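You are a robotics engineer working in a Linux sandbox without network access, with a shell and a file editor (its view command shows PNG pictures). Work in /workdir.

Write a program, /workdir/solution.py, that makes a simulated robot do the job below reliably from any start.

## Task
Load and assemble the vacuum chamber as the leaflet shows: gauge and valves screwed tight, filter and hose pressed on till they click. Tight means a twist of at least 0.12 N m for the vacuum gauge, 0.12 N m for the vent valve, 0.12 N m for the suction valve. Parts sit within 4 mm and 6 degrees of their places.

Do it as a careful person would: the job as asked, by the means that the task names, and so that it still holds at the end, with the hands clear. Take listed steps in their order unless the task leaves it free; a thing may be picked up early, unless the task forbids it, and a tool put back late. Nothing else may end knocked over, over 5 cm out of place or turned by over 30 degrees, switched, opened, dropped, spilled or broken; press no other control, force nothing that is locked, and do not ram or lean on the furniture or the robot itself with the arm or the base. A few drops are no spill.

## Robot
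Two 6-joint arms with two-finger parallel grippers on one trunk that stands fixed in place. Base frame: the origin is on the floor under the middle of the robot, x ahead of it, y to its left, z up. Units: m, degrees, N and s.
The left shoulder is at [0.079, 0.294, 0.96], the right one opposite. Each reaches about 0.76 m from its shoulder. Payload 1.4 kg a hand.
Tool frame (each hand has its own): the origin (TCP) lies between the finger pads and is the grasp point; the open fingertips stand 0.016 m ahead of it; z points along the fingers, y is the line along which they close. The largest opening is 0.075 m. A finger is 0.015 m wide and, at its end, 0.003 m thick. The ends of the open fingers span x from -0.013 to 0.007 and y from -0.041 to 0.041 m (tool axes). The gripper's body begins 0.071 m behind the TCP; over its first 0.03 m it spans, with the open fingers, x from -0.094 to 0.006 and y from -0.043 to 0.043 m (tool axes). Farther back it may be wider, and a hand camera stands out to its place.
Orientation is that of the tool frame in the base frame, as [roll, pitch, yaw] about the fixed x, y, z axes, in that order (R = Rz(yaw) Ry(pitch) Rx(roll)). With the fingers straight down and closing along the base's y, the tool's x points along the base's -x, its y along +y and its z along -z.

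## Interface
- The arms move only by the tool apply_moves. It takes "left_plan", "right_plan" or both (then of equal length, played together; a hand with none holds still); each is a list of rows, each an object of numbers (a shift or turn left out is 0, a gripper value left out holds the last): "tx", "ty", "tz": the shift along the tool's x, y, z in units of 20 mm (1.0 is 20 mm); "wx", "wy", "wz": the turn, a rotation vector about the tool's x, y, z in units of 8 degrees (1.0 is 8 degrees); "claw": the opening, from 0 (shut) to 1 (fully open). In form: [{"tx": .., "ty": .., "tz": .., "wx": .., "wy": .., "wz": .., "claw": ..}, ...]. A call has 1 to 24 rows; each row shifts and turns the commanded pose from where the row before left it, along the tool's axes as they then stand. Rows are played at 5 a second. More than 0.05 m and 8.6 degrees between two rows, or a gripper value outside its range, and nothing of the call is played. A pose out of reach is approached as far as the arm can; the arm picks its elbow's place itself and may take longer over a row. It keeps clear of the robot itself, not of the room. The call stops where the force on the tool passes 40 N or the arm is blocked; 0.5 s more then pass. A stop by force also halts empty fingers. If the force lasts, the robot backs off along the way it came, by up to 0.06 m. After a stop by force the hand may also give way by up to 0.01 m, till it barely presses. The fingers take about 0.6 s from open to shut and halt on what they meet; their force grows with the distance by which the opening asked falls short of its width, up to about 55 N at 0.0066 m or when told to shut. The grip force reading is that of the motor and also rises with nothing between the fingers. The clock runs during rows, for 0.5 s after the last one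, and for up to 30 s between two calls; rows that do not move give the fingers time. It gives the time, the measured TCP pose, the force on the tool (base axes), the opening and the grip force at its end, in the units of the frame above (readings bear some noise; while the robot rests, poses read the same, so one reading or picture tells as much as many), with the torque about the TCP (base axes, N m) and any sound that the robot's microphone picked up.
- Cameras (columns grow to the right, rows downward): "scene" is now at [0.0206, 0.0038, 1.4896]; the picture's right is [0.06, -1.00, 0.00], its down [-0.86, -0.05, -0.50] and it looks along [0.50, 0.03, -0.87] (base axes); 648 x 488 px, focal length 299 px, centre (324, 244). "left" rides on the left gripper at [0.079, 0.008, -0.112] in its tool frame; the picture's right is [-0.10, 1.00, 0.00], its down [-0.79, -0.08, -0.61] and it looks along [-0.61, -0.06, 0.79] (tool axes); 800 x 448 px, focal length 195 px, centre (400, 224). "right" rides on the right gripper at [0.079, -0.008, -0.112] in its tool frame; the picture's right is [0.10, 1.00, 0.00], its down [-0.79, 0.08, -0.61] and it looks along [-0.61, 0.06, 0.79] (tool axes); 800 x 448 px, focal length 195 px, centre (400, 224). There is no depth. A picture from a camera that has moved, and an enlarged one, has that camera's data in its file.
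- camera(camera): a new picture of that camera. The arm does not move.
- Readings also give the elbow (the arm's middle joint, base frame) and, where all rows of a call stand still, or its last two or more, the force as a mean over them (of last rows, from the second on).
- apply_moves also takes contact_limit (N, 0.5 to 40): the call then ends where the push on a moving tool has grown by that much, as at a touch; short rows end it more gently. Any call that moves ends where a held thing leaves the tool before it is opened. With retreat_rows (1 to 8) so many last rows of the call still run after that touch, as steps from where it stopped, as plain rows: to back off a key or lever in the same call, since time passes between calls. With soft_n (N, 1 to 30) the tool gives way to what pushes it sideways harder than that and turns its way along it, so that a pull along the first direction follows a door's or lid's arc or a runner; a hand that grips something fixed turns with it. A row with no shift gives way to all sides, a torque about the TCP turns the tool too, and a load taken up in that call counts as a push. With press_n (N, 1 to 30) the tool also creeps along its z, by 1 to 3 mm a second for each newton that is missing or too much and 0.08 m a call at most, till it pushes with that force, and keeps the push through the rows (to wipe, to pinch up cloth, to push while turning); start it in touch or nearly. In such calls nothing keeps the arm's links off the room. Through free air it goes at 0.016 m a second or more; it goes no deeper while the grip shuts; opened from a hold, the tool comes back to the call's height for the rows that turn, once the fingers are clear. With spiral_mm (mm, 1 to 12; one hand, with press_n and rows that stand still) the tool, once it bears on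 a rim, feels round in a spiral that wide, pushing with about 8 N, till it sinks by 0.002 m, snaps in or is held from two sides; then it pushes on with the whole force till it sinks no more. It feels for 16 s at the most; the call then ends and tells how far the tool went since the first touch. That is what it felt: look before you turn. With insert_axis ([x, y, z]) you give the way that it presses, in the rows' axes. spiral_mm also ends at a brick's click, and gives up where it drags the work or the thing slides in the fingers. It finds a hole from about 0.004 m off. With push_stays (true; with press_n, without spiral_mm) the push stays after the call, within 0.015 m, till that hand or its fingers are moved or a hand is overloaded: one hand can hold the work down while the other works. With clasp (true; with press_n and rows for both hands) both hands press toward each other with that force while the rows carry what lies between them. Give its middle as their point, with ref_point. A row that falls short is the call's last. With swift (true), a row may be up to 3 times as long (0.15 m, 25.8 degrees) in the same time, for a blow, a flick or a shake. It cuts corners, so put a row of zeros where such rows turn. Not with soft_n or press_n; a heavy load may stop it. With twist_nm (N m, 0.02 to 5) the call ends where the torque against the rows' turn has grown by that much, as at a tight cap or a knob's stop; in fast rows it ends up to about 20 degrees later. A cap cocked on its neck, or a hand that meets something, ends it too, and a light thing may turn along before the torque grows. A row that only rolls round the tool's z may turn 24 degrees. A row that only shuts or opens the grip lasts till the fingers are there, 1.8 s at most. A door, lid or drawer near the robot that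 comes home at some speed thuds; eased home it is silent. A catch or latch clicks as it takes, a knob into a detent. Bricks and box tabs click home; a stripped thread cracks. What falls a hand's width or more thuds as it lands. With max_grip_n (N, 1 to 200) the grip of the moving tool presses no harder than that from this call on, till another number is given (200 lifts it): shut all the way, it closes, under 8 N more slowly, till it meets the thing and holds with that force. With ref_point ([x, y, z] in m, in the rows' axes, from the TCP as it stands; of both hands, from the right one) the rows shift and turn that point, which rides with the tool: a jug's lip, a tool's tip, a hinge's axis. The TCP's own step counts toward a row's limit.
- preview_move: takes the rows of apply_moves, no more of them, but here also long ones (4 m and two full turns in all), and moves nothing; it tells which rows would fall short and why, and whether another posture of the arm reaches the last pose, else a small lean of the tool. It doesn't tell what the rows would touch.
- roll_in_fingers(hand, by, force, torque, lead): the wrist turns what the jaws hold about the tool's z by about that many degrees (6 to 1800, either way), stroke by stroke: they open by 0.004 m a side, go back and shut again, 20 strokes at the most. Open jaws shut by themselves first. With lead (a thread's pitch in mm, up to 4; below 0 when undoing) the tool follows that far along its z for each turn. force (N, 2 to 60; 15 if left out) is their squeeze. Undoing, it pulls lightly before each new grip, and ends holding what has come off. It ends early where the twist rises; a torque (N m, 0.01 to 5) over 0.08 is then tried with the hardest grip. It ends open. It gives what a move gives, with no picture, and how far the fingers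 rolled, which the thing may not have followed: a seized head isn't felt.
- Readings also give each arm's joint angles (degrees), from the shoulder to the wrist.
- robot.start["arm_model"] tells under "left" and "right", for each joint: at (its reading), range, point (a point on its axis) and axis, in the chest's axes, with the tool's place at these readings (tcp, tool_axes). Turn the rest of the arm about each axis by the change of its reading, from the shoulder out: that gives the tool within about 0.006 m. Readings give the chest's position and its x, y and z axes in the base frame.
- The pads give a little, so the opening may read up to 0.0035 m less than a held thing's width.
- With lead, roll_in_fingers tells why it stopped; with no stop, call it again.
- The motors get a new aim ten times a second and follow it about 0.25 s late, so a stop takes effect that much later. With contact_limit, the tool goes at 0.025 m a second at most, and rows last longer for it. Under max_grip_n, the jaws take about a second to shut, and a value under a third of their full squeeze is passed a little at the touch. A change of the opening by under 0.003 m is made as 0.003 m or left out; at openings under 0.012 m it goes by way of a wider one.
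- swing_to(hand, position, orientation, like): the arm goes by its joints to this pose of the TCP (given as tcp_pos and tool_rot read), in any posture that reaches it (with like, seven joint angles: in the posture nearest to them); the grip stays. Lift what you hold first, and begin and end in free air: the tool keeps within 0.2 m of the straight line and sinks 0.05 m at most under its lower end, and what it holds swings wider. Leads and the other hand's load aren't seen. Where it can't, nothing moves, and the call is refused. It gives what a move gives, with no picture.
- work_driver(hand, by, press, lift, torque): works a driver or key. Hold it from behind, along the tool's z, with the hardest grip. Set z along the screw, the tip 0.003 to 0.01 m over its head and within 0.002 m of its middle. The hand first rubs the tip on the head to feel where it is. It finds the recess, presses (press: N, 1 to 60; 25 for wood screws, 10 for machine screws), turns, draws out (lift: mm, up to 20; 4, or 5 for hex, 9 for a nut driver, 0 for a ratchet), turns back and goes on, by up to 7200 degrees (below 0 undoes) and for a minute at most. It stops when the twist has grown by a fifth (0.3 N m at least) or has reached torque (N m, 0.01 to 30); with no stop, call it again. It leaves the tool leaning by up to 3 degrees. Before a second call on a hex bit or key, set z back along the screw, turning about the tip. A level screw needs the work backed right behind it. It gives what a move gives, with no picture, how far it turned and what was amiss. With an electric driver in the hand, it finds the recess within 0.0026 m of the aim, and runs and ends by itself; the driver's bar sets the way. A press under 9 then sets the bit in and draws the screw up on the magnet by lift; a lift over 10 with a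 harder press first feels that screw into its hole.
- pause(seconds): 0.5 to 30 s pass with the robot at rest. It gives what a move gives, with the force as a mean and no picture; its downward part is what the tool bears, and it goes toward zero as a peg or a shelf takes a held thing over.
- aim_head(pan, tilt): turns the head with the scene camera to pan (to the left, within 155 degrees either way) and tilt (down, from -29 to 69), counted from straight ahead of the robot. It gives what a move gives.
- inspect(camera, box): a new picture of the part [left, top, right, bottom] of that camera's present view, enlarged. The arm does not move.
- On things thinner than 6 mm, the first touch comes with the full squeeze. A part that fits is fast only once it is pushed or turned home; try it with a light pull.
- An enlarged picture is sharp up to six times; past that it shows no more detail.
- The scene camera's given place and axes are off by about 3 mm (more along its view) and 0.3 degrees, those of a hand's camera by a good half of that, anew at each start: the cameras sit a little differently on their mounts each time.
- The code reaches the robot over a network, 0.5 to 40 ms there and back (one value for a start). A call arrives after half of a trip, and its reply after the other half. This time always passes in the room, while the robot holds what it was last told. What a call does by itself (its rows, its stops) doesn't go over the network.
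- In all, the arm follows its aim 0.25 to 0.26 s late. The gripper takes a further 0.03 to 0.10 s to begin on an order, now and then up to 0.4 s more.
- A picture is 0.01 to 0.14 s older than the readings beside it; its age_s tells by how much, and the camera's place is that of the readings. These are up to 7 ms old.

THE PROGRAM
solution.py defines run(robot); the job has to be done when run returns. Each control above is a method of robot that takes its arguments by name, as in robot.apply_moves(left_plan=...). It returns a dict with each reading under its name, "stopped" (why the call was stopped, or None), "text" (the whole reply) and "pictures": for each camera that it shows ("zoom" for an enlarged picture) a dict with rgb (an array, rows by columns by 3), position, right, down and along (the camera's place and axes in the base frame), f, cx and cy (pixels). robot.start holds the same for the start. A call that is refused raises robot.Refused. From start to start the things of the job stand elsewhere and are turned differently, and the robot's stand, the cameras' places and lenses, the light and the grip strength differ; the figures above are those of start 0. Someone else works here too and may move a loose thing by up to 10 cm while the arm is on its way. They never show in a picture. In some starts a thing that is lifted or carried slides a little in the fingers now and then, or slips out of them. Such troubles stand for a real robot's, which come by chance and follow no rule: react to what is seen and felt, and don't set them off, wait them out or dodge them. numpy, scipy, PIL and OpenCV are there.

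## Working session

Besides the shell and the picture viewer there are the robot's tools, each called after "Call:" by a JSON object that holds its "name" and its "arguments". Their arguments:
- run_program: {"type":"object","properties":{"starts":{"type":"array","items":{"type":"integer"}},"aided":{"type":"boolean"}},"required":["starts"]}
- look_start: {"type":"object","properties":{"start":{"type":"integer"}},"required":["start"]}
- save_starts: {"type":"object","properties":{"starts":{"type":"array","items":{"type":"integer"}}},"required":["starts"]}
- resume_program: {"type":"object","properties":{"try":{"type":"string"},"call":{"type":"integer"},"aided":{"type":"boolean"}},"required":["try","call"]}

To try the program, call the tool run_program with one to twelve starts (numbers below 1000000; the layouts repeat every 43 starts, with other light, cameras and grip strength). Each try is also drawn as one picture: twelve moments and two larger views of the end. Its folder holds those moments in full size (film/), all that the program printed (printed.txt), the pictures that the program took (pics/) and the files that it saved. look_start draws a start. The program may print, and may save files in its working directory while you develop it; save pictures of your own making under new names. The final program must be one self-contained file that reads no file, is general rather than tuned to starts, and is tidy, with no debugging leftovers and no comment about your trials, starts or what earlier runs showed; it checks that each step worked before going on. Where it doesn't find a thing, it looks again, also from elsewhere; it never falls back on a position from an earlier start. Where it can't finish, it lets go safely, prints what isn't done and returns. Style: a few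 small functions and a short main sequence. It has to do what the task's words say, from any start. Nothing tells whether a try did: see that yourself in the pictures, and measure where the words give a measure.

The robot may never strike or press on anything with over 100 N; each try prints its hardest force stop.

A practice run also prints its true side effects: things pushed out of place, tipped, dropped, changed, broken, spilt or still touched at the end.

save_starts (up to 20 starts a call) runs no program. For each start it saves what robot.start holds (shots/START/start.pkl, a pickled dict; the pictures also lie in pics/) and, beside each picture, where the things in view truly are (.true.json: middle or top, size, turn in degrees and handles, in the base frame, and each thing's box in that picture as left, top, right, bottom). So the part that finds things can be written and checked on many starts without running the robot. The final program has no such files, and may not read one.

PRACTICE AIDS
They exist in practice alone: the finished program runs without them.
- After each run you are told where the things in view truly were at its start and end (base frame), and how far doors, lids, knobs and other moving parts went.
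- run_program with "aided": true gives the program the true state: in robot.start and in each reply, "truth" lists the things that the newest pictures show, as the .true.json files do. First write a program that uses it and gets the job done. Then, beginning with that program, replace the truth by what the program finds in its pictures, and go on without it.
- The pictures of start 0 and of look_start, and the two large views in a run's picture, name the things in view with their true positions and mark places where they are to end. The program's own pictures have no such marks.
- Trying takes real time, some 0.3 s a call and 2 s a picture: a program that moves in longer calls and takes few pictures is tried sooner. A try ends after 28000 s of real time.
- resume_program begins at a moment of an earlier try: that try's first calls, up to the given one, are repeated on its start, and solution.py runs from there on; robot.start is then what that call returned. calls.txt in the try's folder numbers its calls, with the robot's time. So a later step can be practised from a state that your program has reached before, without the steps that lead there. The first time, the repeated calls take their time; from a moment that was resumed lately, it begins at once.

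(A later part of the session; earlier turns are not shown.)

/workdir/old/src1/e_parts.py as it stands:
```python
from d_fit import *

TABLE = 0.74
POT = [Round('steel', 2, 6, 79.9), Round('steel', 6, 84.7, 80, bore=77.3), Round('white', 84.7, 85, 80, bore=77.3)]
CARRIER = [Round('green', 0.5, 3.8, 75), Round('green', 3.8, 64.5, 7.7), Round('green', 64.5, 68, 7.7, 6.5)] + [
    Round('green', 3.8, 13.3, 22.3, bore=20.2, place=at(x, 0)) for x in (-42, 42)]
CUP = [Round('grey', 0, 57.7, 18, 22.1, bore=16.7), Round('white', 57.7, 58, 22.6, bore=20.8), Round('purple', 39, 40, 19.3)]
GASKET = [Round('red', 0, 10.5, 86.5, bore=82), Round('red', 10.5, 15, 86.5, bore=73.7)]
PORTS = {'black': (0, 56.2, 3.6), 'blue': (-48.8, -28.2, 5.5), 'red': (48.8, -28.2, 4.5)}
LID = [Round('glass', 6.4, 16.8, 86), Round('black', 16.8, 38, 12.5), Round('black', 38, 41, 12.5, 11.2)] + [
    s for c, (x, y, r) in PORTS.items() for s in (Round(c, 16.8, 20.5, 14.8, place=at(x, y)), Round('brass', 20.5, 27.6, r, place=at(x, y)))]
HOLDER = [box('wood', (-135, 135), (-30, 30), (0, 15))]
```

```bash
cd /workdir; cat src/d_fit.py src/e_parts.py
```

```text
# ---------------------------------------------------------------- pictures, and fitting shapes to them

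class Picture:
    def __init__(self, rgb, f, centre, camera):
        self.rgb, self.f, self.centre, self.camera = np.float32(rgb), f, centre, camera
        self.size, self.half = np.array(rgb.shape[1::-1]), None
        smooth = cv2.GaussianBlur(self.rgb, (0, 0), 0.7)
        r, g, b = cv2.split(smooth)
        level = (r + g + b) / 3 + 4 + 0.1 * float(np.median(g[::8, ::8]))
        self.maps = cv2.merge([np.log(level), (r - g) / level, ((r + g) / 2 - b) / level])
        self.cast = np.median(self.maps[::8, ::8], (0, 1)) * np.float32([0, 1, 1])

    @classmethod
    def of(cls, data):
        axes = Rotation.from_matrix(np.c_[data['right'], data['down'], data['along']]).as_matrix()
        return cls(data['rgb'], data['f'], np.array([data['cx'], data['cy']]) - 0.5, Body(frame(axes, data['position'])))

    def scale(self, point):
        """Pixels for each metre at this point."""
        return self.f / max(carry(inv(self.camera.T), point)[2], 0.02)

    def reduced(self, point, scale):
        """This picture, halved till it has no more than that scale at the point."""
        if self.scale(point) <= scale or self.size.min() < 60:
            return self
        if self.half is None:
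            w, h = self.size // 2
            small = cv2.resize(self.rgb[:2 * h, :2 * w], (w, h), interpolation=cv2.INTER_AREA)
            self.half = Picture(small, self.f / 2, (self.centre - 0.5) / 2, self.camera)
        self.half.camera = self.camera
        return self.half.reduced(point, scale)

    def project(self, points):
        local = carry(inv(self.camera.T), points)
        return self.centre + self.f * local[..., :2] / np.maximum(local[..., 2:], 1e-3)

    def rays(self, pixels):
        pixels = np.asarray(pixels, float)
        return unit(np.concatenate([(pixels - self.centre) / self.f, np.ones_like(pixels[..., :1])], -1) @ self.camera.T[:3, :3].T)

    def on_level(self, pixels, z):
        rays = self.rays(pixels)
        return self.camera.p + rays * (z - self.camera.p[2]) / np.minimum(rays[..., 2:], -1e-3)

    def inside(self, pixels, border=3):
        return ((pixels > border) & (pixels < self.size - 1 - border)).all(-1)

    def sample(self, pixels):
        return cv2.remap(self.maps, np.float32(pixels), None, cv2.INTER_LINEAR, borderMode=cv2.BORDER_REPLICATE)

    def box_around(self, points):
        """The part of this picture, a sixth of it at least, that shows these points."""
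        pixels = np.clip(self.project(points), 0, self.size)
        half = self.size * np.clip((np.ptp(pixels, axis=0) / self.size).max() * 1.25, 1 / 6, 1) / 2
        middle = np.clip((pixels.min(0) + pixels.max(0)) / 2, half, self.size - half)
        return [int(round(x)) for x in (*(middle - half), *(middle + half))]


class Outline:
    """The edges of a body that a picture should show, and the change of colour across each."""

    def __init__(self, picture, body, blockers=()):
        self.picture, self.body = picture, body
        eye, scale = picture.camera.p, picture.scale(body.middle)
        spacing = max(body.radius / 22, 2.5 / scale)
        self.local = np.vstack([e for solid in body.solids for e in solid.edges(carry(inv(body.T), eye), spacing)])
        self.keep(picture.inside(self.pixels()))
        for other, shrink in [(body, 0.0002 + body.radius / 400)] + [(b, -0.001) for b in blockers if b is not body]:
            sight = self.points() - eye
            self.keep(other.hit(eye, unit(sight), shrink)[0] > np.linalg.norm(sight, axis=1))
        aside = self.normals() * (0.0004 + body.radius / 300) * scale
        (near, behind, a), (far, ahead, b) = [body.hit(eye, picture.rays(self.pixels() + s * aside)) for s in (-1, 1)]
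        real = (np.abs(ahead - behind).sum(1) > 0) | ((a * b).sum(1) < 0.8) | (np.abs(near - far) > 0.006)
        self.keep(real)
        self.contrast = (ahead - behind)[real]
        self.weight = np.where(self.contrast.any(1) | (np.maximum(near, far)[real] > 8), 1.0, 0.5)

    def keep(self, mask):
        self.local = self.local[mask]

    def points(self):
        return carry(self.body.T, self.local[:, :3])

    def pixels(self):
        return self.picture.project(self.points())

    def normals(self):
        along = unit(self.picture.project(carry(self.body.T, self.local[:, :3] + 1e-4 * self.local[:, 3:])) - self.pixels())
        return along[:, ::-1] * [1, -1]

    def response(self, reach):
        """How much each place across each edge, up to reach pixels away, looks like that edge."""
        normals, steps = self.normals(), np.arange(-reach - 1, reach + 2)
        strip = self.pixels()[:, None] + normals[:, None] * steps[:, None]
        along = (normals[:, ::-1] * [1, -1])[:, None]
        colours = sum(self.picture.sample(strip + k * along) for k in (-1.5, 0, 1.5)) / 3
        change = colours[:, 2:] - colours[:, :-2]
        size = np.linalg.norm(change, axis=2)
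        wanted = np.maximum((change * unit(self.contrast)[:, None]).sum(2), 0)
        return np.where(self.contrast.any(1)[:, None], 0.2 * size + 0.8 * wanted, 0.7 * size)

    def offsets(self, reach):
        """Pixels from each edge point to the edge that is seen, and how clear that edge is."""
        response = self.response(reach + 1)
        mid, before, after = response[:, 1:-1], response[:, :-2], response[:, 2:]
        steps = np.arange(-reach, reach + 1)
        clear = mid ** 2 / (mid ** 2 + 0.12 ** 2) * (mid >= before) * (mid > after)
        best = np.arange(len(mid)), (clear * mid ** 0.3 * np.exp(-(steps / reach) ** 2)).argmax(1)
        bend = np.minimum(before[best] + after[best] - 2 * mid[best], -1e-6)
        return steps[best[1]] + np.clip((before[best] - after[best]) / (2 * bend), -0.5, 0.5), clear[best]

    def slopes(self):
        """Pixels across the edge for each metre that its point moves."""
        camera = self.picture.camera
        local, normals = carry(inv(camera.T), self.points()), self.normals()
        slope = np.c_[normals, -(normals * local[:, :2]).sum(1) / local[:, 2]] * self.picture.f / local[:, 2:]
        return slope @ camera.T[:3, :3].T

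    def agreement(self):
        """The share of the edges that is seen where it should be."""
        if len(self.local) < 8:
            return 0.0
        offset, clear = self.offsets(3)
        return float((self.weight * clear * np.exp(-(offset / 1.8) ** 2)).sum() / self.weight.sum())


def agreement(picture, body, blockers=()):
    return Outline(picture.reduced(body.middle, 3500), body, blockers).agreement()


def fit(pictures, bodies, doubts, blockers=(), reaches=(5, 2.5, 1.2, 0.6)):
    """Moves the bodies and cameras named in doubts till the outlines lie on edges, sought within each reach (mm) in turn."""
    doubt = np.concatenate(list(doubts.values()))
    moved = np.zeros(len(doubt))
    for millimetres in reaches:
        outlines = [Outline(p.reduced(b.middle, 6500 / millimetres), b, [*blockers, *bodies]) for p in pictures for b in bodies]
        outlines = [o for o in outlines if len(o.local)]
        for _ in range(4):
            H, g = np.eye(len(doubt)), -moved
            for o in outlines:
                reach = max(2, round(millimetres / 1000 * o.picture.scale(o.body.middle)))
                (offset, clear), slope, points = o.offsets(reach), o.slopes(), o.points()
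                J = np.hstack([np.c_[np.cross(points - b.middle, slope), slope] * ((b is o.body) - (b is o.picture.camera))
                               for b in doubts]) * doubt
                w = o.weight * clear / (1 + (2.5 * offset / reach) ** 2) ** 2 / (0.4 * reach) ** 2 * min(1, 60 / len(offset))
                H, g = H + J.T @ (J * w[:, None]), g + J.T @ (w * offset)
            step = np.linalg.solve(H, g)
            moved += step
            for b, twist in zip(doubts, (step * doubt).reshape(-1, 6)):
                b.nudge(twist)
    return outlines
# ---------------------------------------------------------------- the parts (measures in millimetres, z up from the foot)

TABLE = 0.74
PORTS = {'black': (0, 56, 3.6), 'blue': (-48.5, -28, 5.3), 'red': (48.5, -28, 4.3)}
STUDS = {'gauge': 'black', 'suction valve': 'blue', 'coupler': 'blue', 'vent valve': 'red', 'filter': 'red'}
SIDEWAYS = frame(turn([0, 1, 0], 90))
LEVEL = range(-30, 41, 10)
ANY_PITCH = range(-180, 180, 10)


class Part(Body):
    """A thing on the bench.

    marks: patches to find it by, each (colour, height, inner radius, outer radius, how far from its middle)
    holds: where to pinch it, each (distance from the axis, height, width)
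    rests: the tilts at which it may lie; spins: the turns about its axis that can be told apart
    spare: a piece that the fingers must keep off; base: the part that it has been mounted on
    """

    def __init__(self, name, solids, marks, holds=(), squeeze=45, rests=(0,), spins=(0,), spare=None):
        super().__init__(None, solids)
        self.name, self.marks, self.holds, self.squeeze = name, marks, holds, squeeze
        self.rests, self.spins, self.spare, self.base, self.origin = rests, spins, spare, None, None
        self.level, self.colours = rests == (0,), sorted({solid.colour for solid in solids} - {'grey'})
        self.skin = np.vstack([solid.skin(0.015) for solid in solids])

    def pinched(self, pose, width):
        """Whether fingers at this pose in the part's frame would shut on the piece that has to be spared."""
        return self.spare is not None and self.spare.distance(carry(pose, gripper(round(width))[1])).min() < 0.002

    def absorb(self, fitting):
        """Makes a fitting that is fast on this part a piece of it."""
        self.shape(self.solids + [solid.moved(inv(self.T) @ fitting.T) for solid in fitting.solids])
        fitting.T, fitting.base = None, self


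def valve(name, colour, nut):
    solids = [hexagon('brass', 0, 10.6, nut), Round(colour, (10.6, 15.3), nut / 2 + 0.1), hexagon('brass', 15.3, 40.7, 21.1, 30),
              Round('grey', (40.7, 51.2), 3.55), Round('grey', (51.2, 53.8), (3.55, 2.5)), box(colour, (11.4, 14.2), (-4.1, 4.1), (17.4, 38.7))]
    return Part(name, solids, [('brass', 12, 0, 11, 12)], [(0, z, 24) for z in (30, 22, 37, 8)], rests=(91, 0, 65, 115), spins=range(0, 360, 15))


def cup(name):
    solids = [Round('grey', (1.4, 6), 18.8), Round('grey', (6, 57), (18.3, 22), (17, 20.9)), Round('grey', (57, 57.8), 23.25, 20.9),
              Round('white', (57.8, 58), 23.25, 20.9), Round('purple', (40.3, 40.4), 19.7)]
    return Part(name, solids, [('purple', 40, 0, 17, 12)], [(0, 50, 43), (0, 56, 45)], squeeze=10)


def kit():
    pot = [Round('grey', (5.5, 6), 80), Round('grey', (6, 83.8), 80, 76.9), Round('grey', (83.8, 85), (80, 78.5), 76.9)]
    carrier = [Round('green', (1.5, 3.8), 75.1), Round('green', (3.8, 65.8), 7.7), Round('green', (65.8, 68), (7.7, 6))]
    carrier += [Round('green', (3.8, 13), 22, 20.2, at(x, 0)) for x in (-42.1, 42.1)]
    gasket = [Round('red', (0, 10.5), 86.6, 82), Round('red', (10.5, 14), 86.6, 73.9), Round('red', (14, 15), 86.6, (73.9, 74.7))]
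    lid = [Round('grey', (6, 17), (85.8, 85.3)), Round('black', (17, 39.5), 12), Round('black', (39.5, 41), (12, 10.8))]
    for colour, (x, y, stud) in PORTS.items():
        lid += [Round(colour, (17, 20.7), 14.8, place=at(x, y)), Round('brass', (20.7, 27.8), stud, place=at(x, y))]
    gauge = [hexagon('brass', 0, 11, 20.1), hexagon('brass', 11, 19, 16.4), Round('brass', (19, 30.1), 6.7), Round('black', (30.1, 46.2), 23.95),
             Round('black', (46.2, 47.7), (23.95, 22.3)), Round('white', (47.7, 48), 22.25)]
    air_filter = [Round('black', (0, 12.7), 8.8, bore=3.8), Round('tan', (12.7, 29.1), 8.8), Round('tan', (29.1, 33.6), (8.8, 6.1))]
    barb = at(0, 0, 21.5) @ SIDEWAYS
    coupler = [Round('grey', (0, 13.1), 11, bore=4.4), Round('blue', (13.1, 29.3), 11), Round('blue', (29.3, 32.5), (11, 9)),
               Round('brass', (10, 17), 3.8, place=barb), Round('blue', (17, 26), 3.9, place=barb)]
    holder = [box('wood', (-135, 135), (-30, 30), (0, 15))]
    pump = [Round('blue', (-74, 18), 44, place=at(0, 0, 58) @ SIDEWAYS), box('grey', (18, 70), (-38, 38), (10, 100)),
            box('black', (-62, 74), (-45, 45), (0, 10)), box('black', (-55, 50), (-7, 7), (122, 137))]
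    leaflet = [box('white', (-210, 210), (0, 4), (0, 297)).moved(frame(turn([1, 0, 0], -27)))]
    return [Part('carrier', carrier, [('green', 4, 0, 70, 15)], [(0, 57, 15.4)], squeeze=55, spins=range(0, 180, 6)),
            Part('gasket', gasket, [('red', 12, 73, 88, 12)], [(80, 10, 13)], squeeze=25),
            Part('pump', pump, [('blue', 70, 0, 38, 60)], spins=range(0, 360, 10)),
            Part('leaflet', leaflet, [('white', 80, 0, 80, 200)], spins=range(-130, -49, 4)), cup('first cup'), cup('second cup'),
            Part('lid', lid, [('blue', 20, 6, 15, 70), ('red', 20, 6, 15, 70)], [(0, 29, 25)], squeeze=55, spins=range(0, 360, 6)),
            Part('pot', pot, [('edge', 85, 76, 82, 0)]), Part('holder', holder, [('wood', 15, 0, 28, 130)], spins=range(0, 180, 3)),
            Part('gauge', gauge, [('white', 48, 0, 20, 14), ('brass', 15, 0, 9, 26), ('black', 20, 0, 20, 20)], [(0, 38, 48)],
                 rests=(68, 0, 180, 153), spins=range(0, 60, 15)),
            valve('suction valve', 'blue', 20.3), valve('vent valve', 'red', 19.7),
            Part('filter', air_filter, [('tan', 9, 0, 9, 10), ('black', 9, 0, 7, 16)], [(0, z, 17.6) for z in (20, 15, 25, 7)], rests=(92, 0, 65, 115)),
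            Part('coupler', coupler, [('blue', 12, 0, 10, 12)], [(0, z, 22) for z in (22, 10, 6)], rests=(90, 0), spins=range(0, 360, 15),
                 spare=Round('blue', (10, 45), 4.5, place=barb))]
```

```bash
cd /workdir; cat src/f_arm.py src/g_plan.py
```

```text
# ---------------------------------------------------------------- the arms

FINGER = [[(6, 0, 16), (6, 3, 16), (-8, 0, 16), (-8, 3, 16), (6, 0, -40), (6, 17, -40), (-67, 0, -40), (-67, 17, -40)],
          [(6, 0, -40), (6, 17, -40), (-67, 0, -40), (-67, 17, -40), (-96, 0, -53), (-96, 22, -53),
           (6, 0, -64), (6, 24, -64), (-96, 0, -64), (-96, 24, -64)]]
PALM = [box('black', (-94, 6), (-45, 45), (-101, -60)), box('black', (-78, -10), (-34, 34), (-170, -101)),
        box('black', (58, 98), (-26, 26), (-140, -96)), box('black', (-10, 70), (-18, 18), (-155, -125))]
LINK_RADIUS = 0.045
SAG = np.array([0, 0, 2.0, 4.8, 5.3, 0])
FRICTION = np.array([0.2, 0.72, 0.5, 0.35, 0.35, 0.28])
WIGGLE = np.array([1, 1, -1, 1, 1, 1])
STIFFNESS = np.array([55, 50, 50, 11, 7, 7])
HOME = np.array([0, 30, 80, 70, 90, 0.0])
ERROR_SPREAD = np.r_[0.6, 0.6, 0.6, 4, 4, 4, [0.005] * 3, spread(0.25, 0.25, 1.5, 2)]


@lru_cache(None)
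def gripper(opening):
    """Solids of the hand at this opening (mm), and points on them."""
    fingers = [Solid('black', (np.array(piece) + [0, opening / 2, 0]) * [1, side, 1] / 1000) for side in (1, -1) for piece in FINGER]
    spacings = [0.006, 0.012, 0.006, 0.012] + [0.018] * len(PALM)
    return fingers + PALM, np.vstack([solid.skin(s) for solid, s in zip(fingers + PALM, spacings)])


def sag(hand, q):
    """Degrees by which the hand's weight bends each joint."""
    return SAG * leverage(hand, q, (-0.03, 0, -0.11))


class Arm:
    """One arm. Its poses are true ones: the readings, corrected by the errors that its camera has shown."""

    def __init__(self, robot, hand):
        self.robot, self.hand, self.load = robot, hand, None
        self.note(robot.start)
        self.aim, self.lag = self.read, np.zeros(6)
        self.wide = Picture.of(robot.start['pictures'][hand])
        self.mount = inv(self.read) @ self.wide.camera.T
        self.set_errors(np.zeros(15))

    def note(self, reply):
        get = lambda name: reply[f'{self.hand}_{name}']
        self.read = frame(Rotation.from_euler('xyz', get('tool_rot'), degrees=True).as_matrix(), get('tcp_pos'))
        self.q = mirrored(self.hand, np.delete(get('joint angles'), 2))
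        self.width, self.force, self.reply = get('width'), np.array(get('wrist_force')), reply

    def set_errors(self, errors):
        """Offsets of the six joints, a shift of the whole arm, and a twist of the camera on its mount."""
        self.errors, self.offsets = errors, errors[:6]
        self.shift = errors[6:9] + (chain(self.hand, HOME)[0] - chain(self.hand, HOME + errors[:6])[0])[:3, 3]
        self.eye = self.mount @ frame(rot(errors[9:12]), errors[12:])

    def pose(self, q):
        return shifted(chain(self.hand, q + self.offsets + sag(self.hand, q))[0], self.shift)

    def posture(self, T):
        """The joint readings that put the tool truly at T, or None."""
        q = solve_arm(self.hand, shifted(T, -self.shift))
        return None if q is None else q - self.offsets - sag(self.hand, q)

    def corrected(self, q, read):
        return self.pose(q) @ inv(chain(self.hand, q)[0]) @ read

    @property
    def tool(self):
        return self.corrected(self.q, self.read)

    def bodies(self):
        """The hand and the links, as they block a camera's view."""
        joints = chain(self.hand, self.q)[1]
        links = [Body(frame(align(UP, b - a), a), [Round('white', (-40, 1000 * length(b - a) + 30), 1000 * LINK_RADIUS)])
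                 for a, b in zip(joints[1:4], joints[2:5])]
        return [Body(self.tool, gripper(round(self.width * 1000))[0]), *links]

    def look(self, points=None):
        """A picture of the hand's camera, enlarged on these points if any are given."""
        self.wide.camera.T = self.tool @ self.eye
        if points is None:
            picture = Picture.of(self.robot.camera(camera=self.hand)['pictures'][self.hand])
        else:
            picture = Picture.of(self.robot.inspect(camera=self.hand, box=self.wide.box_around(points))['pictures']['zoom'])
        picture.camera = Body(self.wide.camera.T)
        return picture

    def play(self, aims, opening=None, **options):
        """Takes the aim through these poses (as they are read); tells why it was stopped, if it was."""
        poses = between([self.aim, *aims], 0.045, 8.3)
        claw = {} if opening is None else {'claw': float(np.clip(opening / 0.075, 0, 1))}
        for k in range(0, len(poses) - 1, 24):
            part = poses[k:k + 25]
            moves = [inv(a) @ b for a, b in zip(part, part[1:])]
            values = [np.r_[m[:3, 3] / 0.02, np.degrees(rotvec(m[:3, :3])) / 8].round(5).tolist() for m in moves]
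            rows = [dict(zip(('tx', 'ty', 'tz', 'wx', 'wy', 'wz'), v), **claw) for v in values]
            self.note(self.robot.apply_moves(**{self.hand + '_plan': rows}, **options))
            stopped = self.reply['stopped'] or ('out of reach' if 'out of reach' in self.reply['text'] else None)
            if stopped:
                self.aim = self.read
                return stopped
            self.aim = part[-1]

    def aim_for(self, q, drive=0.0, press=0.0):
        """The aim that brings the joints to q against their friction, driven this way, and bears down with press (N)."""
        give = np.degrees(press * leverage(self.hand, q) / STIFFNESS)
        return chain(self.hand, np.clip(q + self.lag + drive * FRICTION + give, *JOINT_RANGE.T))[0]

    def aims_along(self, poses, press=0.0):
        postures = [self.posture(T) for T in poses]
        if min(map(joint_room, postures[1:])) < -1 or postures[0] is None:
            raise Trouble(f'a pose is out of the {self.hand} arm\'s reach')
        steps = np.diff(postures, axis=0)
        return [self.aim_for(q, np.tanh(20 * step / (np.abs(step).max() + 1e-6)), press) for q, step in zip(postures[1:], steps)]

    def line(self, goal, step=0.015, press=0.0, **options):
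        """Goes straight to the true pose goal."""
        return self.play(self.aims_along(between([self.tool, goal], step, 7), press), **options)

    def raised(self, T, height):
        """The pose T raised by that height, or by as much of it as the arm can."""
        return next((top for top in (shifted(T, share * height * UP) for share in (1, 0.8, 0.6, 0.4, 0.2)) if joint_room(self.posture(top)) > 1), T)

    def rise(self, height):
        return self.line(self.raised(self.tool, height), 0.01)

    def nudge_to(self, goal):
        """Makes good a small miss."""
        for _ in range(3):
            if gap(self.tool, goal)[0] > 0.0015:
                self.line(goal, 0.002)
                self.lag += 0.5 * (self.posture(goal) - self.posture(self.tool))

    def creep(self, goal, tolerance=0.001, point=(0, 0, 0)):
        """Comes down onto the goal again and again, learning the joints' lag, till this point of the tool is in its place."""
        top = self.raised(goal, 0.015)
        for k in range(6):
            down = self.aims_along(between([top, goal], 0.003, 7))
            wiggle = [self.aim_for(self.posture(top), size * (-1) ** n * WIGGLE) for n, size in enumerate(np.linspace(3, 0.6, 8))]
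            if self.play([self.aim_for(self.posture(top)), *wiggle, *down]):
                raise Trouble(f'the {self.hand} hand was stopped')
            miss = carry(self.tool, point) - carry(goal, point)
            if length(miss * [1, 1, 0.4]) < tolerance * (1 + 0.15 * k):
                return
            self.lag += (self.posture(goal) - self.posture(self.tool)) * (0.6 if k else 1)

    def grip(self, opening, squeeze=200):
        self.play([self.aim] * 2, opening, max_grip_n=squeeze)
# ---------------------------------------------------------------- the workplace, and ways through it

HOVER = 0.04
PARKED = np.array([65, 0, 100, 65, 90, 0.0])


class Bench:
    """The robot, and what it knows of its workplace."""

    def __init__(self, robot):
        self.robot, self.hose, self.spots, self.area = robot, Cloud([]), [], None
        self.arms = [Arm(robot, hand) for hand in SIDE]
        self.parts = {part.name: part for part in kit()}
        self.table = Body(frame(p=TABLE * UP), [box('grey', (150, 1000), (-900, 900), (-100, 0))])
        self.trunk = Body(np.eye(4), [box('grey', (-300, 165), (-425, 425), (850, 900)), box('black', (-100, 50), (-60, 60), (900, 1500))])

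    def known(self, *without):
        return [part for part in self.parts.values() if part.T is not None and part not in without]

    def obstacles(self, *without):
        return [body for body in (self.trunk, self.table, self.hose, *self.known()) if body not in without]

    def blockers(self, *without):
        return [*self.known(*without), *(body for arm in self.arms for body in arm.bodies())]

    def chamber(self):
        """The pot and what has been put in and on it."""
        return [part for part in self.known() if part.base or part.name == 'pot']


def clearance(points, radii, obstacles, least=0.04):
    """The least gap between these balls and the obstacles, if it is under least."""
    radii = np.broadcast_to(radii, len(points))
    for body in obstacles:
        away = points - body.middle
        near = np.einsum('ij,ij->i', away, away) < (body.radius + least + radii) ** 2
        if near.any():
            least = min(least, (body.distance(points[near]) - radii[near]).min())
    return least


def arm_balls(arm, q, T, opening):
    """Balls that stand for the forearm, the wrist and the hand; the fingertips may come nearer to things than the rest."""
    joints, points = chain(arm.hand, q)[1], gripper(round(opening * 1000))[1]
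    links = np.vstack([np.linspace(joints[2], joints[3], 7), np.linspace(joints[3], joints[4], 3)])
    radii = np.interp(points[:, 2], [-0.1, -0.04, 0.01], [0.008, 0.003, -0.002])
    return np.vstack([links, carry(T, points)]), np.r_[np.full(len(links), LINK_RADIUS), radii]


def strain(arm, T):
    """How near the arm comes to its limits at the pose T and over it; infinite if it can't get there."""
    if T[2, 2] > -0.3 or T[2, 0] < -0.8 or abs(T[2, 1]) > 0.3 or joint_room(q := arm.posture(T)) < 3:
        return np.inf
    over = arm.posture(shifted(T, 0.03 * UP))
    room = min(joint_room(q), joint_room(over))
    return np.inf if room < 3 else max(0, 1 - room / 15) + max(0, 1 - over[2] / 45) + (angle(T[:3, 2], -UP) / 70) ** 2 + 2 * abs(T[2, 1])


def crowding(arm, T, opening, obstacles):
    """How near the arm comes to things at the pose T; infinite if it would touch them."""
    q = arm.posture(T)
    free = 0 if q is None else clearance(*arm_balls(arm, q, T, opening), obstacles, 0.008)
    return np.inf if free < 0.0025 else 1 - free / 0.008


class Grasp:
    """A way to hold a part: the tool's pose in the part's frame, and how wide the fingers come and go."""

    def __init__(self, arm, part, pose, width, opening, cost):
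        self.arm, self.part, self.pose, self.width, self.opening, self.cost = arm, part, pose, width, opening, cost


def pinches(part):
    """Poses of the tool in the part's frame, each with the width that it pinches and a cost; across its ends comes last."""
    level = bearing(part.T[2, :3]) if abs(part.axis[2]) < 0.98 else 0
    for spin in range(0, 360, 15):
        around = spun(np.eye(4), level + spin)
        for pitch, (k, (out, height, width)) in product(LEVEL if part.level else ANY_PITCH, enumerate(part.holds)):
            yield around @ tool_down([0, out / 1000, height / 1000], 0, pitch), width, 0.2 * k
        for roll in () if part.level else (90, -90):
            yield spun(around @ tool_down(part.pivot[2] * UP, 0, 90), roll), 2000 * part.pivot[2], 0.5


def grasps(bench, part):
    """The ways to take a part as it lies, the best first; those that a hand is close to already are preferred."""
    found, obstacles = [], bench.obstacles(part)
    lowest = part.hull[:, 2].min()
    resting = shifted(part.T, UP * (TABLE - lowest if lowest < TABLE + 0.005 else 0))
    for (deep, width, worse), arm in product(pinches(part), bench.arms):
        T = resting @ deep
        effort = worse + strain(arm, T) + 0.5 * (not hovers(arm, T)) if T[2, 2] < -0.55 else np.inf
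        for back, extra in product((0, 4, 7, 9, 10.5, 12), (24, 13, 7)) if effort < np.inf else ():
            pose, opening = deep @ at(0, 0, -back), min(width + extra, 75) / 1000
            if carry(T, np.array([[6, 0, 16 - back], [-8, 0, 16 - back]]) / 1000)[:, 2].min() < TABLE + 0.0007 or part.pinched(pose, width):
                continue
            cost = effort + back / 10 + 8 / extra + crowding(arm, resting @ pose, opening, obstacles)
            if cost < np.inf and clearance(*arm_balls(arm, arm.posture(T), part.T @ pose, opening), [part]) > 0.002:
                found.append(Grasp(arm, part, pose, width / 1000, opening, cost))
                break
    return sorted(found, key=lambda grasp: grasp.cost)


def hovers(arm, T):
    """Whether the tool is over the pose T."""
    return gap(arm.tool, T)[1] < 16 and length(flat(arm.tool[:3, 3] - T[:3, 3])) < 0.035


def best_move(bench, options, goals):
    """The grasp and the goal (one of these poses of the part, each with a cost) that go best together, or None."""
    best, least, goals = None, np.inf, sorted(goals, key=lambda pair: pair[1])
    ups = np.reshape([goal[2, :3] for goal, _ in goals], (-1, 3))
    for grasp in options:
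        obstacles, leans = bench.obstacles(grasp.part), ups @ grasp.pose[:3, :3]
        for k in np.flatnonzero((np.abs(leans[:, 1]) < 0.2) & (leans[:, 2] < -0.3)):
            goal, cost = goals[k][0], grasp.cost + goals[k][1]
            if cost < least and (cost := cost + strain(grasp.arm, goal @ grasp.pose)) < least:
                cost += crowding(grasp.arm, goal @ grasp.pose, grasp.width + 0.009, obstacles)
                best, least = ((grasp, goal), cost) if cost < least else (best, least)
    return best


def stopovers(bench, part, goals):
    """Poses on the bench, each with a cost, from which a part is easier to bring to one of the goals."""
    obstacles, (_, height, width), spots, poses = bench.obstacles(part), part.holds[0], [], []

    def effort(arm, point, yaw, pitch):
        T = tool_down(point, yaw, pitch)
        return min(20, (cost := strain(arm, T)) + (cost < np.inf and crowding(arm, T, (width + 15) / 1000, obstacles)))

    last = {(arm, pitch): min(effort(arm, goals[0][0][:3, 3] + height / 1000 * UP, yaw, pitch) for yaw in range(0, 360, 15))
            for arm in bench.arms for pitch in (25, -50)}
    for spot in [flat(part.p) + TABLE * UP] * part.level + list(bench.spots):
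        room = clearance(carry(frame(p=spot), part.skin), 0, bench.obstacles(part, bench.table), 0.06)
        if room > (0.006 if part.level else 0.03) and all(length(spot - other) > 0.05 for other, _ in spots):
            spots.append((spot, 30 * (0.06 - room) + 3 * length(spot - goals[0][0][:3, 3])))
    for spot, cost in spots:
        standing = min(last[arm, 25] + effort(arm, spot + height / 1000 * UP, bearing(spot - shoulder(arm.hand)), 25) for arm in bench.arms)
        for spin in range(0, 360, 15):
            T = frame(turn(UP, spin), spot)
            poses.append((T, cost + standing + (min(gap(T, goal)[1] for goal, _ in goals) / 40 if len(goals) < 3 else 0)))
        for yaw in () if part.level else range(0, 360, 20):
            lying = min(last[arm, -50] + effort(arm, spot + 0.016 * UP, yaw, 40) + abs(wrap(yaw - bearing(spot - shoulder(arm.hand)))) / 90 for arm in bench.arms)
            for tilt, spin in product((part.rests[0], 105), range(0, 360, 15)):
                R = turn(UP, yaw + 180) @ turn([0, 1, 0], tilt) @ turn(UP, spin)
                poses.append((frame(R, spot - flat(R @ part.pivot) + (0.002 - (part.corners @ R[2]).min()) * UP), cost + lying + tilt / 10))
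    return poses


def best_stroke(bench, part, axis):
    """The arm, and the poses of its tool in turn, that take a fitting farthest clockwise round this point in one go."""
    obstacles, (_, height, width), best = bench.obstacles(part), part.holds[0], (0, None, [])
    for arm, pitch in product(bench.arms, range(0, 56, 5)):
        front, run = bearing(axis - shoulder(arm.hand)), []
        for yaw in range(130, -131, -5):
            T = tool_down(axis + height / 1000 * UP, front + yaw, pitch)
            free = joint_room(q := arm.posture(T)) > 5 and q[2] > 28 and crowding(arm, T, (width + 20) / 1000, obstacles) < 0.3
            run = run + [T] if free else []
            worth = min(5 * len(run), 185) - 1.5 * pitch + 90
            if len(run) > 6 and worth > best[0]:
                best = worth, arm, run
    if not best[1]:
        raise Trouble(f'no arm can turn the {part.name}')
    spare = max(0, len(best[2]) - 37) // 2
    return best[1], best[2][spare:spare + 37]


def lifted(arm, T, height, upright):
    """A posture with the tool at that height, drawn in and leaning out as far as that needs."""
    outward = unit(flat(T[:3, 3] - shoulder(arm.hand)))
    for k in range(25):
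        R = turn(np.cross(outward, UP), 0 if upright else 2.5 * k) @ T[:3, :3]
        q = arm.posture(frame(R, flat(T[:3, 3]) + height * UP - outward * k * (0.006 if upright else 0.002)))
        if joint_room(q) > 1.5:
            return q


def route(arm, stations, upright):
    """Postures, a row apart, on the way through these; a load that has to stay upright is kept so."""
    path = []
    for a, b in zip(stations, stations[1:]):
        distance, degrees = gap(arm.pose(a), arm.pose(b))
        n = int(max(distance / 0.036, degrees / 7.5, np.abs(b - a).max() / 7.5)) + 1
        path += list(np.linspace(a, b, n + 1)[1:])
    if upright:
        poses = [arm.pose(q) for q in path]
        path = [arm.posture(frame(align((T @ arm.held)[:3, 2], UP) @ T[:3, :3], T[:3, 3])) for T in poses]
    return path if min(map(joint_room, path)) > 0.5 else None


def way_free(arm, q, opening, obstacles):
    T = arm.pose(q)
    points, radii = arm_balls(arm, q, T, opening)
    if arm.load:
        points, radii = np.vstack([points, carry(T @ arm.held, arm.load.skin)]), np.r_[radii, np.zeros(len(arm.load.skin))]
    return clearance(points, radii, obstacles)


def travel(bench, arm, goal, opening=None):
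    """Takes the tool to the goal, over whatever stands in the way."""
    start, end = arm.posture(arm.tool), arm.posture(goal)
    if start is None or joint_room(end) < 0.5:
        raise Trouble(f'a pose is out of the {arm.hand} arm\'s reach')
    obstacles, wide = bench.obstacles(arm.load), max(arm.width, opening or 0)
    upright = bool(arm.load) and arm.load.level
    ends = [(arm.pose(q)[:3, 3], way_free(arm, q, wide, obstacles)) for q in (start, end)]
    best, shortfall = None, np.inf
    for rise in (None, 0, 0.03, 0.06, 0.09, 0.12, 0.16, 0.2):
        over = [] if rise is None else [lifted(arm, T, max(p[2] for p, _ in ends) + rise, upright) for T in (arm.tool, goal)]
        path = None if any(q is None for q in over) else route(arm, [start, *over, end], upright)
        if path:
            needs = [min(0.03, *(free + 0.25 * length(arm.pose(q)[:3, 3] - p) - 0.004 for p, free in ends)) for q in path]
            lack = max(need - way_free(arm, q, wide, obstacles) for q, need in zip(path, needs))
            best, shortfall = (path, lack) if lack < shortfall else (best, shortfall)
        if shortfall <= 0:
            break
    if shortfall > 0.02:
        raise Trouble(f'the {arm.hand} arm finds no free way')
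    arm.lag = np.zeros(6)
    stopped = arm.play([chain(arm.hand, q)[0] for q in best], opening)
    if stopped:
        raise Trouble(f'the {arm.hand} arm was stopped: {stopped}')


def park(bench, *arms):
    for arm in arms or bench.arms:
        goal = arm.pose(PARKED * [SIDE[arm.hand], 1, 1, 1, 1, 1])
        if gap(arm.tool, goal)[0] > 0.03:
            travel(bench, arm, goal)
```

```bash
cd /workdir; cat src/h_find.py
```

```text
# ---------------------------------------------------------------- finding the parts

CELL = 0.002


def likeness(picture, pixels):
    """For each colour, how much each of a grid of pixels looks like it (0 to 1)."""
    seen, maps = picture.inside(pixels, 1), picture.sample(pixels) - picture.cast
    grey = seen & (np.abs(maps[..., 1:]) < 0.12).all(-1)
    maps[..., 0] = np.clip(maps[..., 0] - np.median(maps[grey, 0] if grey.any() else maps[..., 0]), -0.65, 0.75)
    like = {name: np.exp(-0.5 * (((maps - mean) / width) ** 2).sum(-1)) for name, (mean, width) in COLOURS.items() if width}
    like['edge'] = np.tanh(8 * np.hypot(*np.gradient(maps[..., 0])))
    return {name: np.float32(values * seen) for name, values in like.items()}


def square(middle, pitch, half):
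    return middle + pitch * np.stack(np.meshgrid(*[np.arange(-half, half + 1)] * 2), -1)


@lru_cache(8)
def plan_view(picture, z):
    """The points of a grid over the bench at that height, and how much each looks like each colour."""
    points = np.stack(np.meshgrid(np.arange(0.12, 0.86, CELL), np.arange(-0.64, 0.74, CELL), [z], indexing='ij'), -1)[:, :, 0]
    small = picture.reduced(picture.on_level(picture.size / 2, z), 1.6 / CELL)
    return points, likeness(small, small.project(points))


def unblocked(picture, points, blockers):
    """Which of these points are seen with none of the blockers on the line of sight."""
    rays = unit(points - picture.camera.p).reshape(-1, 3)
    return np.all([np.ones(len(rays), bool), *(body.hit(picture.camera.p, rays)[0] > 8 for body in blockers)], 0).reshape(points.shape[:-1])


def patches(picture, mark, floor, blockers):
    """Where the picture shows patches like this mark, the clearest first."""
    colour, height, inner, outer, _ = mark
    points, like = plan_view(picture, round(floor + height / 1000, 3))
    n = int((outer + 12) / 1000 / CELL)
    r = np.hypot(*np.mgrid[-n:n + 1, -n:n + 1]) * CELL * 1000
    within, around = (r >= inner) & (r <= outer), (r > outer + 3) & (r < outer + 12)
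    response = cv2.filter2D(like[colour], -1, within / within.sum() - 0.5 * around / around.sum(), borderType=cv2.BORDER_CONSTANT)
    peaks = (response == ndimage.maximum_filter(response, min(n, 20) - 2)) & (response > 0.06)
    points = points[peaks][np.argsort(-response[peaks])]
    return points[unblocked(picture, points, blockers)]


def trace(picture, part, T, grid):
    """For each colour of the part, which pixels of the grid would show it."""
    colours = Body(T, part.solids).hit(picture.camera.p, picture.rays(grid.reshape(-1, 2)))[1].reshape(*grid.shape[:2], 3)
    return {c: np.float32((colours == COLOURS[c][0]).all(-1)) for c in part.colours}


def paint(picture, part, T, grid):
    """A quicker trace for parts without hollows."""
    labels, eye = np.full(grid.shape[:2], 99, np.uint8), carry(inv(T), picture.camera.p)
    for solid in part.solids if part.level else sorted(part.solids, key=lambda s: -length(s.corners.mean(0) - eye)):
        cells = (picture.project(carry(T, solid.corners)) - grid[0, 0]) / (grid[1, 1] - grid[0, 0])
        cv2.fillConvexPoly(labels, cv2.convexHull(np.int32(cells * 16)), list(COLOURS).index(solid.colour), shift=4)
    return {c: np.float32(labels == list(COLOURS).index(c)) for c in part.colours}


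def match(picture, part, centre, turns, reach):
    """The pose within reach of centre, in one of these orientations, in which the part's colours match best."""
    cell = part.radius / 24
    picture = picture.reduced(centre, 2 / cell)
    middle, pitch, slack = picture.project(centre), cell * picture.scale(centre), int(reach / cell)
    like, grid = likeness(picture, square(middle, pitch, 30 + slack)), square(middle, pitch, 30)
    best = -np.inf, None
    for R in turns:
        masks = (trace if len(turns) == 1 else paint)(picture, part, frame(R, centre - R @ part.pivot), grid)
        _, score, _, place = cv2.minMaxLoc(sum(cv2.matchTemplate(like[c] - 0.25, mask, cv2.TM_CCORR) for c, mask in masks.items()))
        if score > best[0]:
            best = score, frame(R, picture.on_level(middle + pitch * (np.array(place) - slack), centre[2]) - R @ part.pivot)
    return best[1]


def colour_share(picture, part, blockers):
    """How well the part's colours are seen where they should be (0 to 1); small patches count nearly as much as large ones."""
    picture = picture.reduced(part.middle, 60 / part.radius)
    grid = square(picture.project(part.middle), part.radius / 30 * picture.scale(part.middle), 36)
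    like, rays = likeness(picture, grid), picture.rays(grid.reshape(-1, 2))
    shown = np.all([picture.inside(grid).ravel(), *(body.hit(picture.camera.p, rays)[0] > length(part.middle - picture.camera.p) for body in blockers)], 0)
    masks = {c: (mask > 0) & shown.reshape(mask.shape) for c, mask in trace(picture, part, part.T, grid).items()}
    shares = [(np.log(0.05 + like[c][mask].mean()), mask.sum() ** 0.3) for c, mask in masks.items() if mask.sum() > 12]
    return float(np.exp(sum(s * w for s, w in shares) / sum(w for _, w in shares))) if shares else 0.5 * (not masks)


def resting_turns(part):
    """The orientations in which a part may lie."""
    if part.level:
        return [turn(UP, spin) for spin in part.spins]
    return [turn(UP, yaw) @ turn([0, 1, 0], tilt) @ turn(UP, spin)
            for tilt in part.rests for yaw in (range(0, 360, 15) if tilt % 180 else [0]) for spin in part.spins[::6]]


def spin_to_fit(picture, part, blockers=(), within=180):
    """Turns a part about its axis to where its edges agree best with the picture."""
    start, small = part.T, picture.reduced(part.middle, 60 / part.radius)

    def score(spin):
        part.T = spun(start, spin)
        return Outline(small, part, blockers).agreement()
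    part.T = spun(start, max([s for s in part.spins if abs(wrap(s, len(part.spins) * part.spins.step)) <= within], key=score))


def put_down(picture, part, floor, supports):
    """Slides a part along the line of sight to the lowest place over the floor where it is clear of the supports."""
    sight = part.middle - picture.camera.p
    part.T = shifted(part.T, sight / sight[2] * (floor - (part.p[2] if part.level else part.hull[:, 2].min())))
    while not part.level and clearance(carry(part.T, part.skin), 0, supports, 0) < -0.003:
        part.T = shifted(part.T, sight / sight[2] * 0.002)


def doubt_of(part, sideways=5, height=3):
    return spread(0.5 if part.level else 12, 12 if len(part.spins) > 1 or not part.level else 0, sideways, height)


def settle(picture, part, blockers, reach, within=180):
    """Fits a part that is no more than reach (mm) off to the picture; tells how well it fits (0 to 1)."""
    fit([picture], [part], {part: doubt_of(part, max(reach, 5))}, blockers, (reach, reach / 2))
    if part.holds and len(part.spins) > 1 and within:
        spin_to_fit(picture, part, blockers, within)
    fit([picture], [part], {part: doubt_of(part, 3, 2)}, blockers, (2, 1, 0.5) if picture.scale(part.middle) > 3000 else (2, 1))
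    return (agreement(picture, part, blockers) * colour_share(picture, part, blockers)) ** 0.5


def try_at(picture, part, point, reach, floor, blockers):
    """Seeks a part, however it is turned, near this point; tells how well it fits."""
    centre = flat(point) + (floor + part.pivot[2]) * UP if part.level else picture.on_level(picture.project(point), floor + 0.014)
    part.T = match(picture, part, centre, resting_turns(part), reach) if part.colours else frame(p=centre - part.pivot)
    return settle(picture, part, blockers, max(3, 60 * part.radius)) if colour_share(picture, part, blockers) > 0.15 else 0.0


def overlap(picture, part, other):
    """Whether a sighting of a part is only the other part seen again."""
    if part.level:
        sight = unit(part.middle - picture.camera.p)
        return length(np.cross(sight, other.middle - picture.camera.p)) < 0.5 * max(part.radius, other.radius)
    return unblocked(picture, carry(part.T, part.skin), [other]).mean() < 0.35


def locate(picture, parts, others, floor=TABLE):
    """Seeks parts that lie at this height, apart from the others; the clearest sightings count first."""
    found = []
    for part in parts:
        for mark in part.marks:
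            for point in patches(picture, mark, floor, others)[:4 if part.level else 10]:
                found.append((try_at(picture, part, point, mark[4] / 1000, floor, others), part, part.T))
        part.T = None
    for score, part, T in sorted(found, key=lambda sighting: -sighting[0]):
        if part.T is None and score > 0.25:
            part.T, part.score = T, score
            if any(overlap(picture, part, other) for other in others + parts if other is not part and other.T is not None):
                part.T = None


def scan(robot, name, camera=None):
    """A sharp picture of the bench, put together from enlarged pieces of a camera's view."""
    wide = Picture.of(robot.camera(camera=name)['pictures'][name])
    wide.camera = camera or wide.camera
    size, rgb = wide.size // 4, cv2.resize(wide.rgb, None, fx=4, fy=4, interpolation=cv2.INTER_LINEAR)
    pixels = wide.project([(x, y, TABLE) for x in np.arange(0.18, 0.75, 0.04) for y in np.arange(-0.56, 0.66, 0.04)])
    for left, top in (np.unique(pixels[wide.inside(pixels)] // size, axis=0) * size).astype(int).tolist():
        right, bottom = (size + (left, top)).tolist()
        piece = robot.inspect(camera=name, box=[left, top, right, bottom])['pictures']['zoom']['rgb']
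        window = rgb[4 * top:4 * bottom, 4 * left:4 * right]
        window[:] = cv2.resize(piece, window.shape[1::-1]) * np.median(window) / max(np.median(piece), 1)
    return Picture(rgb, 4 * wide.f, 4 * wide.centre + 1.5, wide.camera)


def search(bench, picture, floor=TABLE, only=None):
    """Seeks in a picture the parts whose places are not known."""
    missing = [part for part in bench.parts.values() if part.T is None and part.base is None and only in (None, part)]
    supports = [bench.parts['holder'], *(part for part in bench.chamber() if floor > TABLE)]
    for group in [[part] for part in missing if part.level] + [[part for part in missing if not part.level]]:
        locate(picture, group, [part for part in bench.known() if part not in supports], floor)
    for part in missing:
        if part.T is not None:
            put_down(picture, part, floor, [support for support in supports if support.T is not None])


def follow_chamber(bench, picture):
    """Finds the chamber again, with all that is in and on it."""
    chamber = bench.chamber()
    guide = bench.parts['gasket' if bench.parts['gasket'].base else 'pot']
    keyed = [part for part in chamber if part.level and len(part.spins) > 1][-1:]
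    before = guide.T
    locate(picture, [guide], [], before[2, 3])
    shift = np.zeros(3) if guide.T is None else flat(guide.p - before[:3, 3])
    guide.T = before
    for part in chamber if length(shift) > 0.005 else ():
        part.T = shifted(part.T, shift)
    for part in keyed:
        before = part.T
        spin_to_fit(picture, part, chamber, 60)
        for other in chamber:
            other.T = other.T if other is part else part.T @ inv(before) @ other.T


def find_hose(bench, picture):
    """Notes where the hose runs, apart from its end at the coupler."""
    points, like = plan_view(picture, TABLE + 0.008)
    blue = like['blue'] > 0.3
    points = points[ndimage.binary_opening(blue, np.ones((2, 2))) & ~ndimage.binary_dilation(ndimage.binary_opening(blue, np.ones((9, 9))), iterations=5)]
    points = points[unblocked(picture, points, [part for part in bench.known() if 'blue' in part.colours or part.name == 'leaflet'])]
    for part in bench.known():
        if 'blue' in part.colours and not part.level:
            points = points[np.linalg.norm(points - part.middle, axis=1) > 0.04]
    bench.hose = Cloud(points)


def front_of(picture, pot):
    """The bearing of the pot's label, if that is toward the robot, else of the robot."""
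    bearings = bearing(picture.camera.p - pot.p) + np.arange(-76, 77, 2)
    wall = np.array([[pot.p + 0.08 * heading(b) + z * UP for b in bearings] for z in np.arange(0.012, 0.08, 0.004)])
    yellow = bearings[(likeness(picture, picture.project(wall))['brass'] > 0.3).sum(0) > 1]
    return yellow.mean() if len(yellow) > 15 and abs(wrap(yellow.mean() - 180)) < 45 else 180


def find_room(bench, picture):
    """Notes bare spots on the bench, among the things."""
    points, like = plan_view(picture, TABLE)
    bare = ndimage.maximum_filter(ndimage.uniform_filter(like['edge'], 4), 31) < 0.45
    places = [part.middle[:2] for part in bench.known()] + ([] if bench.area is None else list(bench.area.points))
    if len(places) < 4:
        raise Trouble('the parts are not seen')
    bench.area, spots = Delaunay(places), points[::18, ::18][bare[::18, ::18]]
    bench.spots = spots[(bench.area.find_simplex(spots[:, None, :2] + ring_points(0.02, 0, 4)[:, :2]) >= 0).all(1)]


def survey(bench):
    """Finds everything anew with the head's camera."""
    park(bench)
    picture, pot = scan(bench.robot, 'scene'), bench.parts['pot']
    started = len(bench.chamber()) > 1
    if started:
        follow_chamber(bench, picture)
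    for part in bench.known(*bench.chamber() if started else ()):
        part.T = None
    search(bench, picture)
    if pot.T is not None and not started:
        pot.T = frame(turn(UP, front_of(picture, pot) + 90), pot.p)
    find_hose(bench, picture)
    find_room(bench, picture)
    return picture


def look_for(bench, part, floors):
    """Seeks a lost part at these heights: with the head's camera, then from nearer with those of the hands."""
    for arm, x, y in [(None, 0, 0), *((arm, x, y) for x, y in ((0.5, 0.14), (0.42, 0.42), (0.33, 0.1)) for arm in bench.arms)]:
        if part.T is not None:
            return park(bench)
        park(bench, *(other for other in bench.arms if other is not arm))
        if arm:
            travel(bench, arm, tool_down([x, y * SIDE[arm.hand], TABLE + 0.22], 0, 10))
        picture = scan(bench.robot, arm.hand, Body(arm.tool @ arm.eye)) if arm else scan(bench.robot, 'scene')
        for floor in floors:
            search(bench, picture, floor, part)
    if part.T is None:
        raise Trouble(f'the {part.name} is nowhere to be seen')


def wrist_guess(arm, picture, parts, blockers):
    """Offsets of the wrist's joints that bring the parts' outlines near to the picture's edges."""
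    outlines = [Outline(picture, part, blockers) for part in parts]
    points, normals, contrast = [np.vstack(x)[::3] for x in zip(*((o.points(), o.normals(), unit(o.contrast)) for o in outlines))]
    coarse = picture.reduced(points.mean(0), picture.scale(points.mean(0)) / 3)

    def score(offsets):
        arm.set_errors(np.r_[0, 0, 0, offsets, np.zeros(9)])
        picture.camera.T = arm.tool @ arm.eye
        pixels = coarse.project(points)[None]
        return np.tanh(3 * ((coarse.sample(pixels + 0.6 * normals) - coarse.sample(pixels - 0.6 * normals))[0] * contrast).sum(1)).sum()
    score(max(product(np.arange(-6, 6.1, 1.2), repeat=3), key=score))


def calibrate(bench, arm):
    """Learns the arm's errors from how its camera sees the large parts."""
    parts, sightings, side = [part for part in bench.known() if part.level and (part.holds or part.name == 'pot')], [], -SIDE[arm.hand]

    def misfit(errors):
        arm.set_errors(errors * ERROR_SPREAD)
        misses = [errors]
        for q, read, points, seen in sightings:
            local = carry(inv(arm.corrected(q, read) @ arm.eye), points)
            misses.append(np.cross(local, unit(seen)).ravel() / 0.001 * (6 / len(points)) ** 0.5)
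        return np.concatenate(misses)

    for x, y, yaw, pitch in ((0.42, 0.14, 25, 15), (0.42, 0.1, 95, 5), (0.45, 0.08, 35, 40), (0.42, 0.16, -50, 5)):
        travel(bench, arm, tool_down([x, -side * y, TABLE + 0.18], side * yaw, pitch))
        picture, hand = arm.look(), arm.bodies()[:1]
        if not sightings:
            wrist_guess(arm, picture, parts, [*hand, *parts])
        fit([picture], parts, {picture.camera: spread(1, 1, 5, 5)}, arm.bodies()[:1], (10, 5, 2.5))
        outlines = [o for o in (Outline(picture, part, [*hand, *parts]) for part in parts) if o.agreement() > 0.4]
        if len(outlines) > 1:
            points = np.vstack([o.points()[::8] for o in outlines])
            sightings.append((arm.q, arm.read, points, carry(inv(picture.camera.T), points)))
            misfit(least_squares(misfit, arm.errors / ERROR_SPREAD, diff_step=1e-3, x_scale=1.0).x)
    if len(sightings) < 2:
        raise Trouble(f'the {arm.hand} camera does not see the parts')
    park(bench, arm)
```

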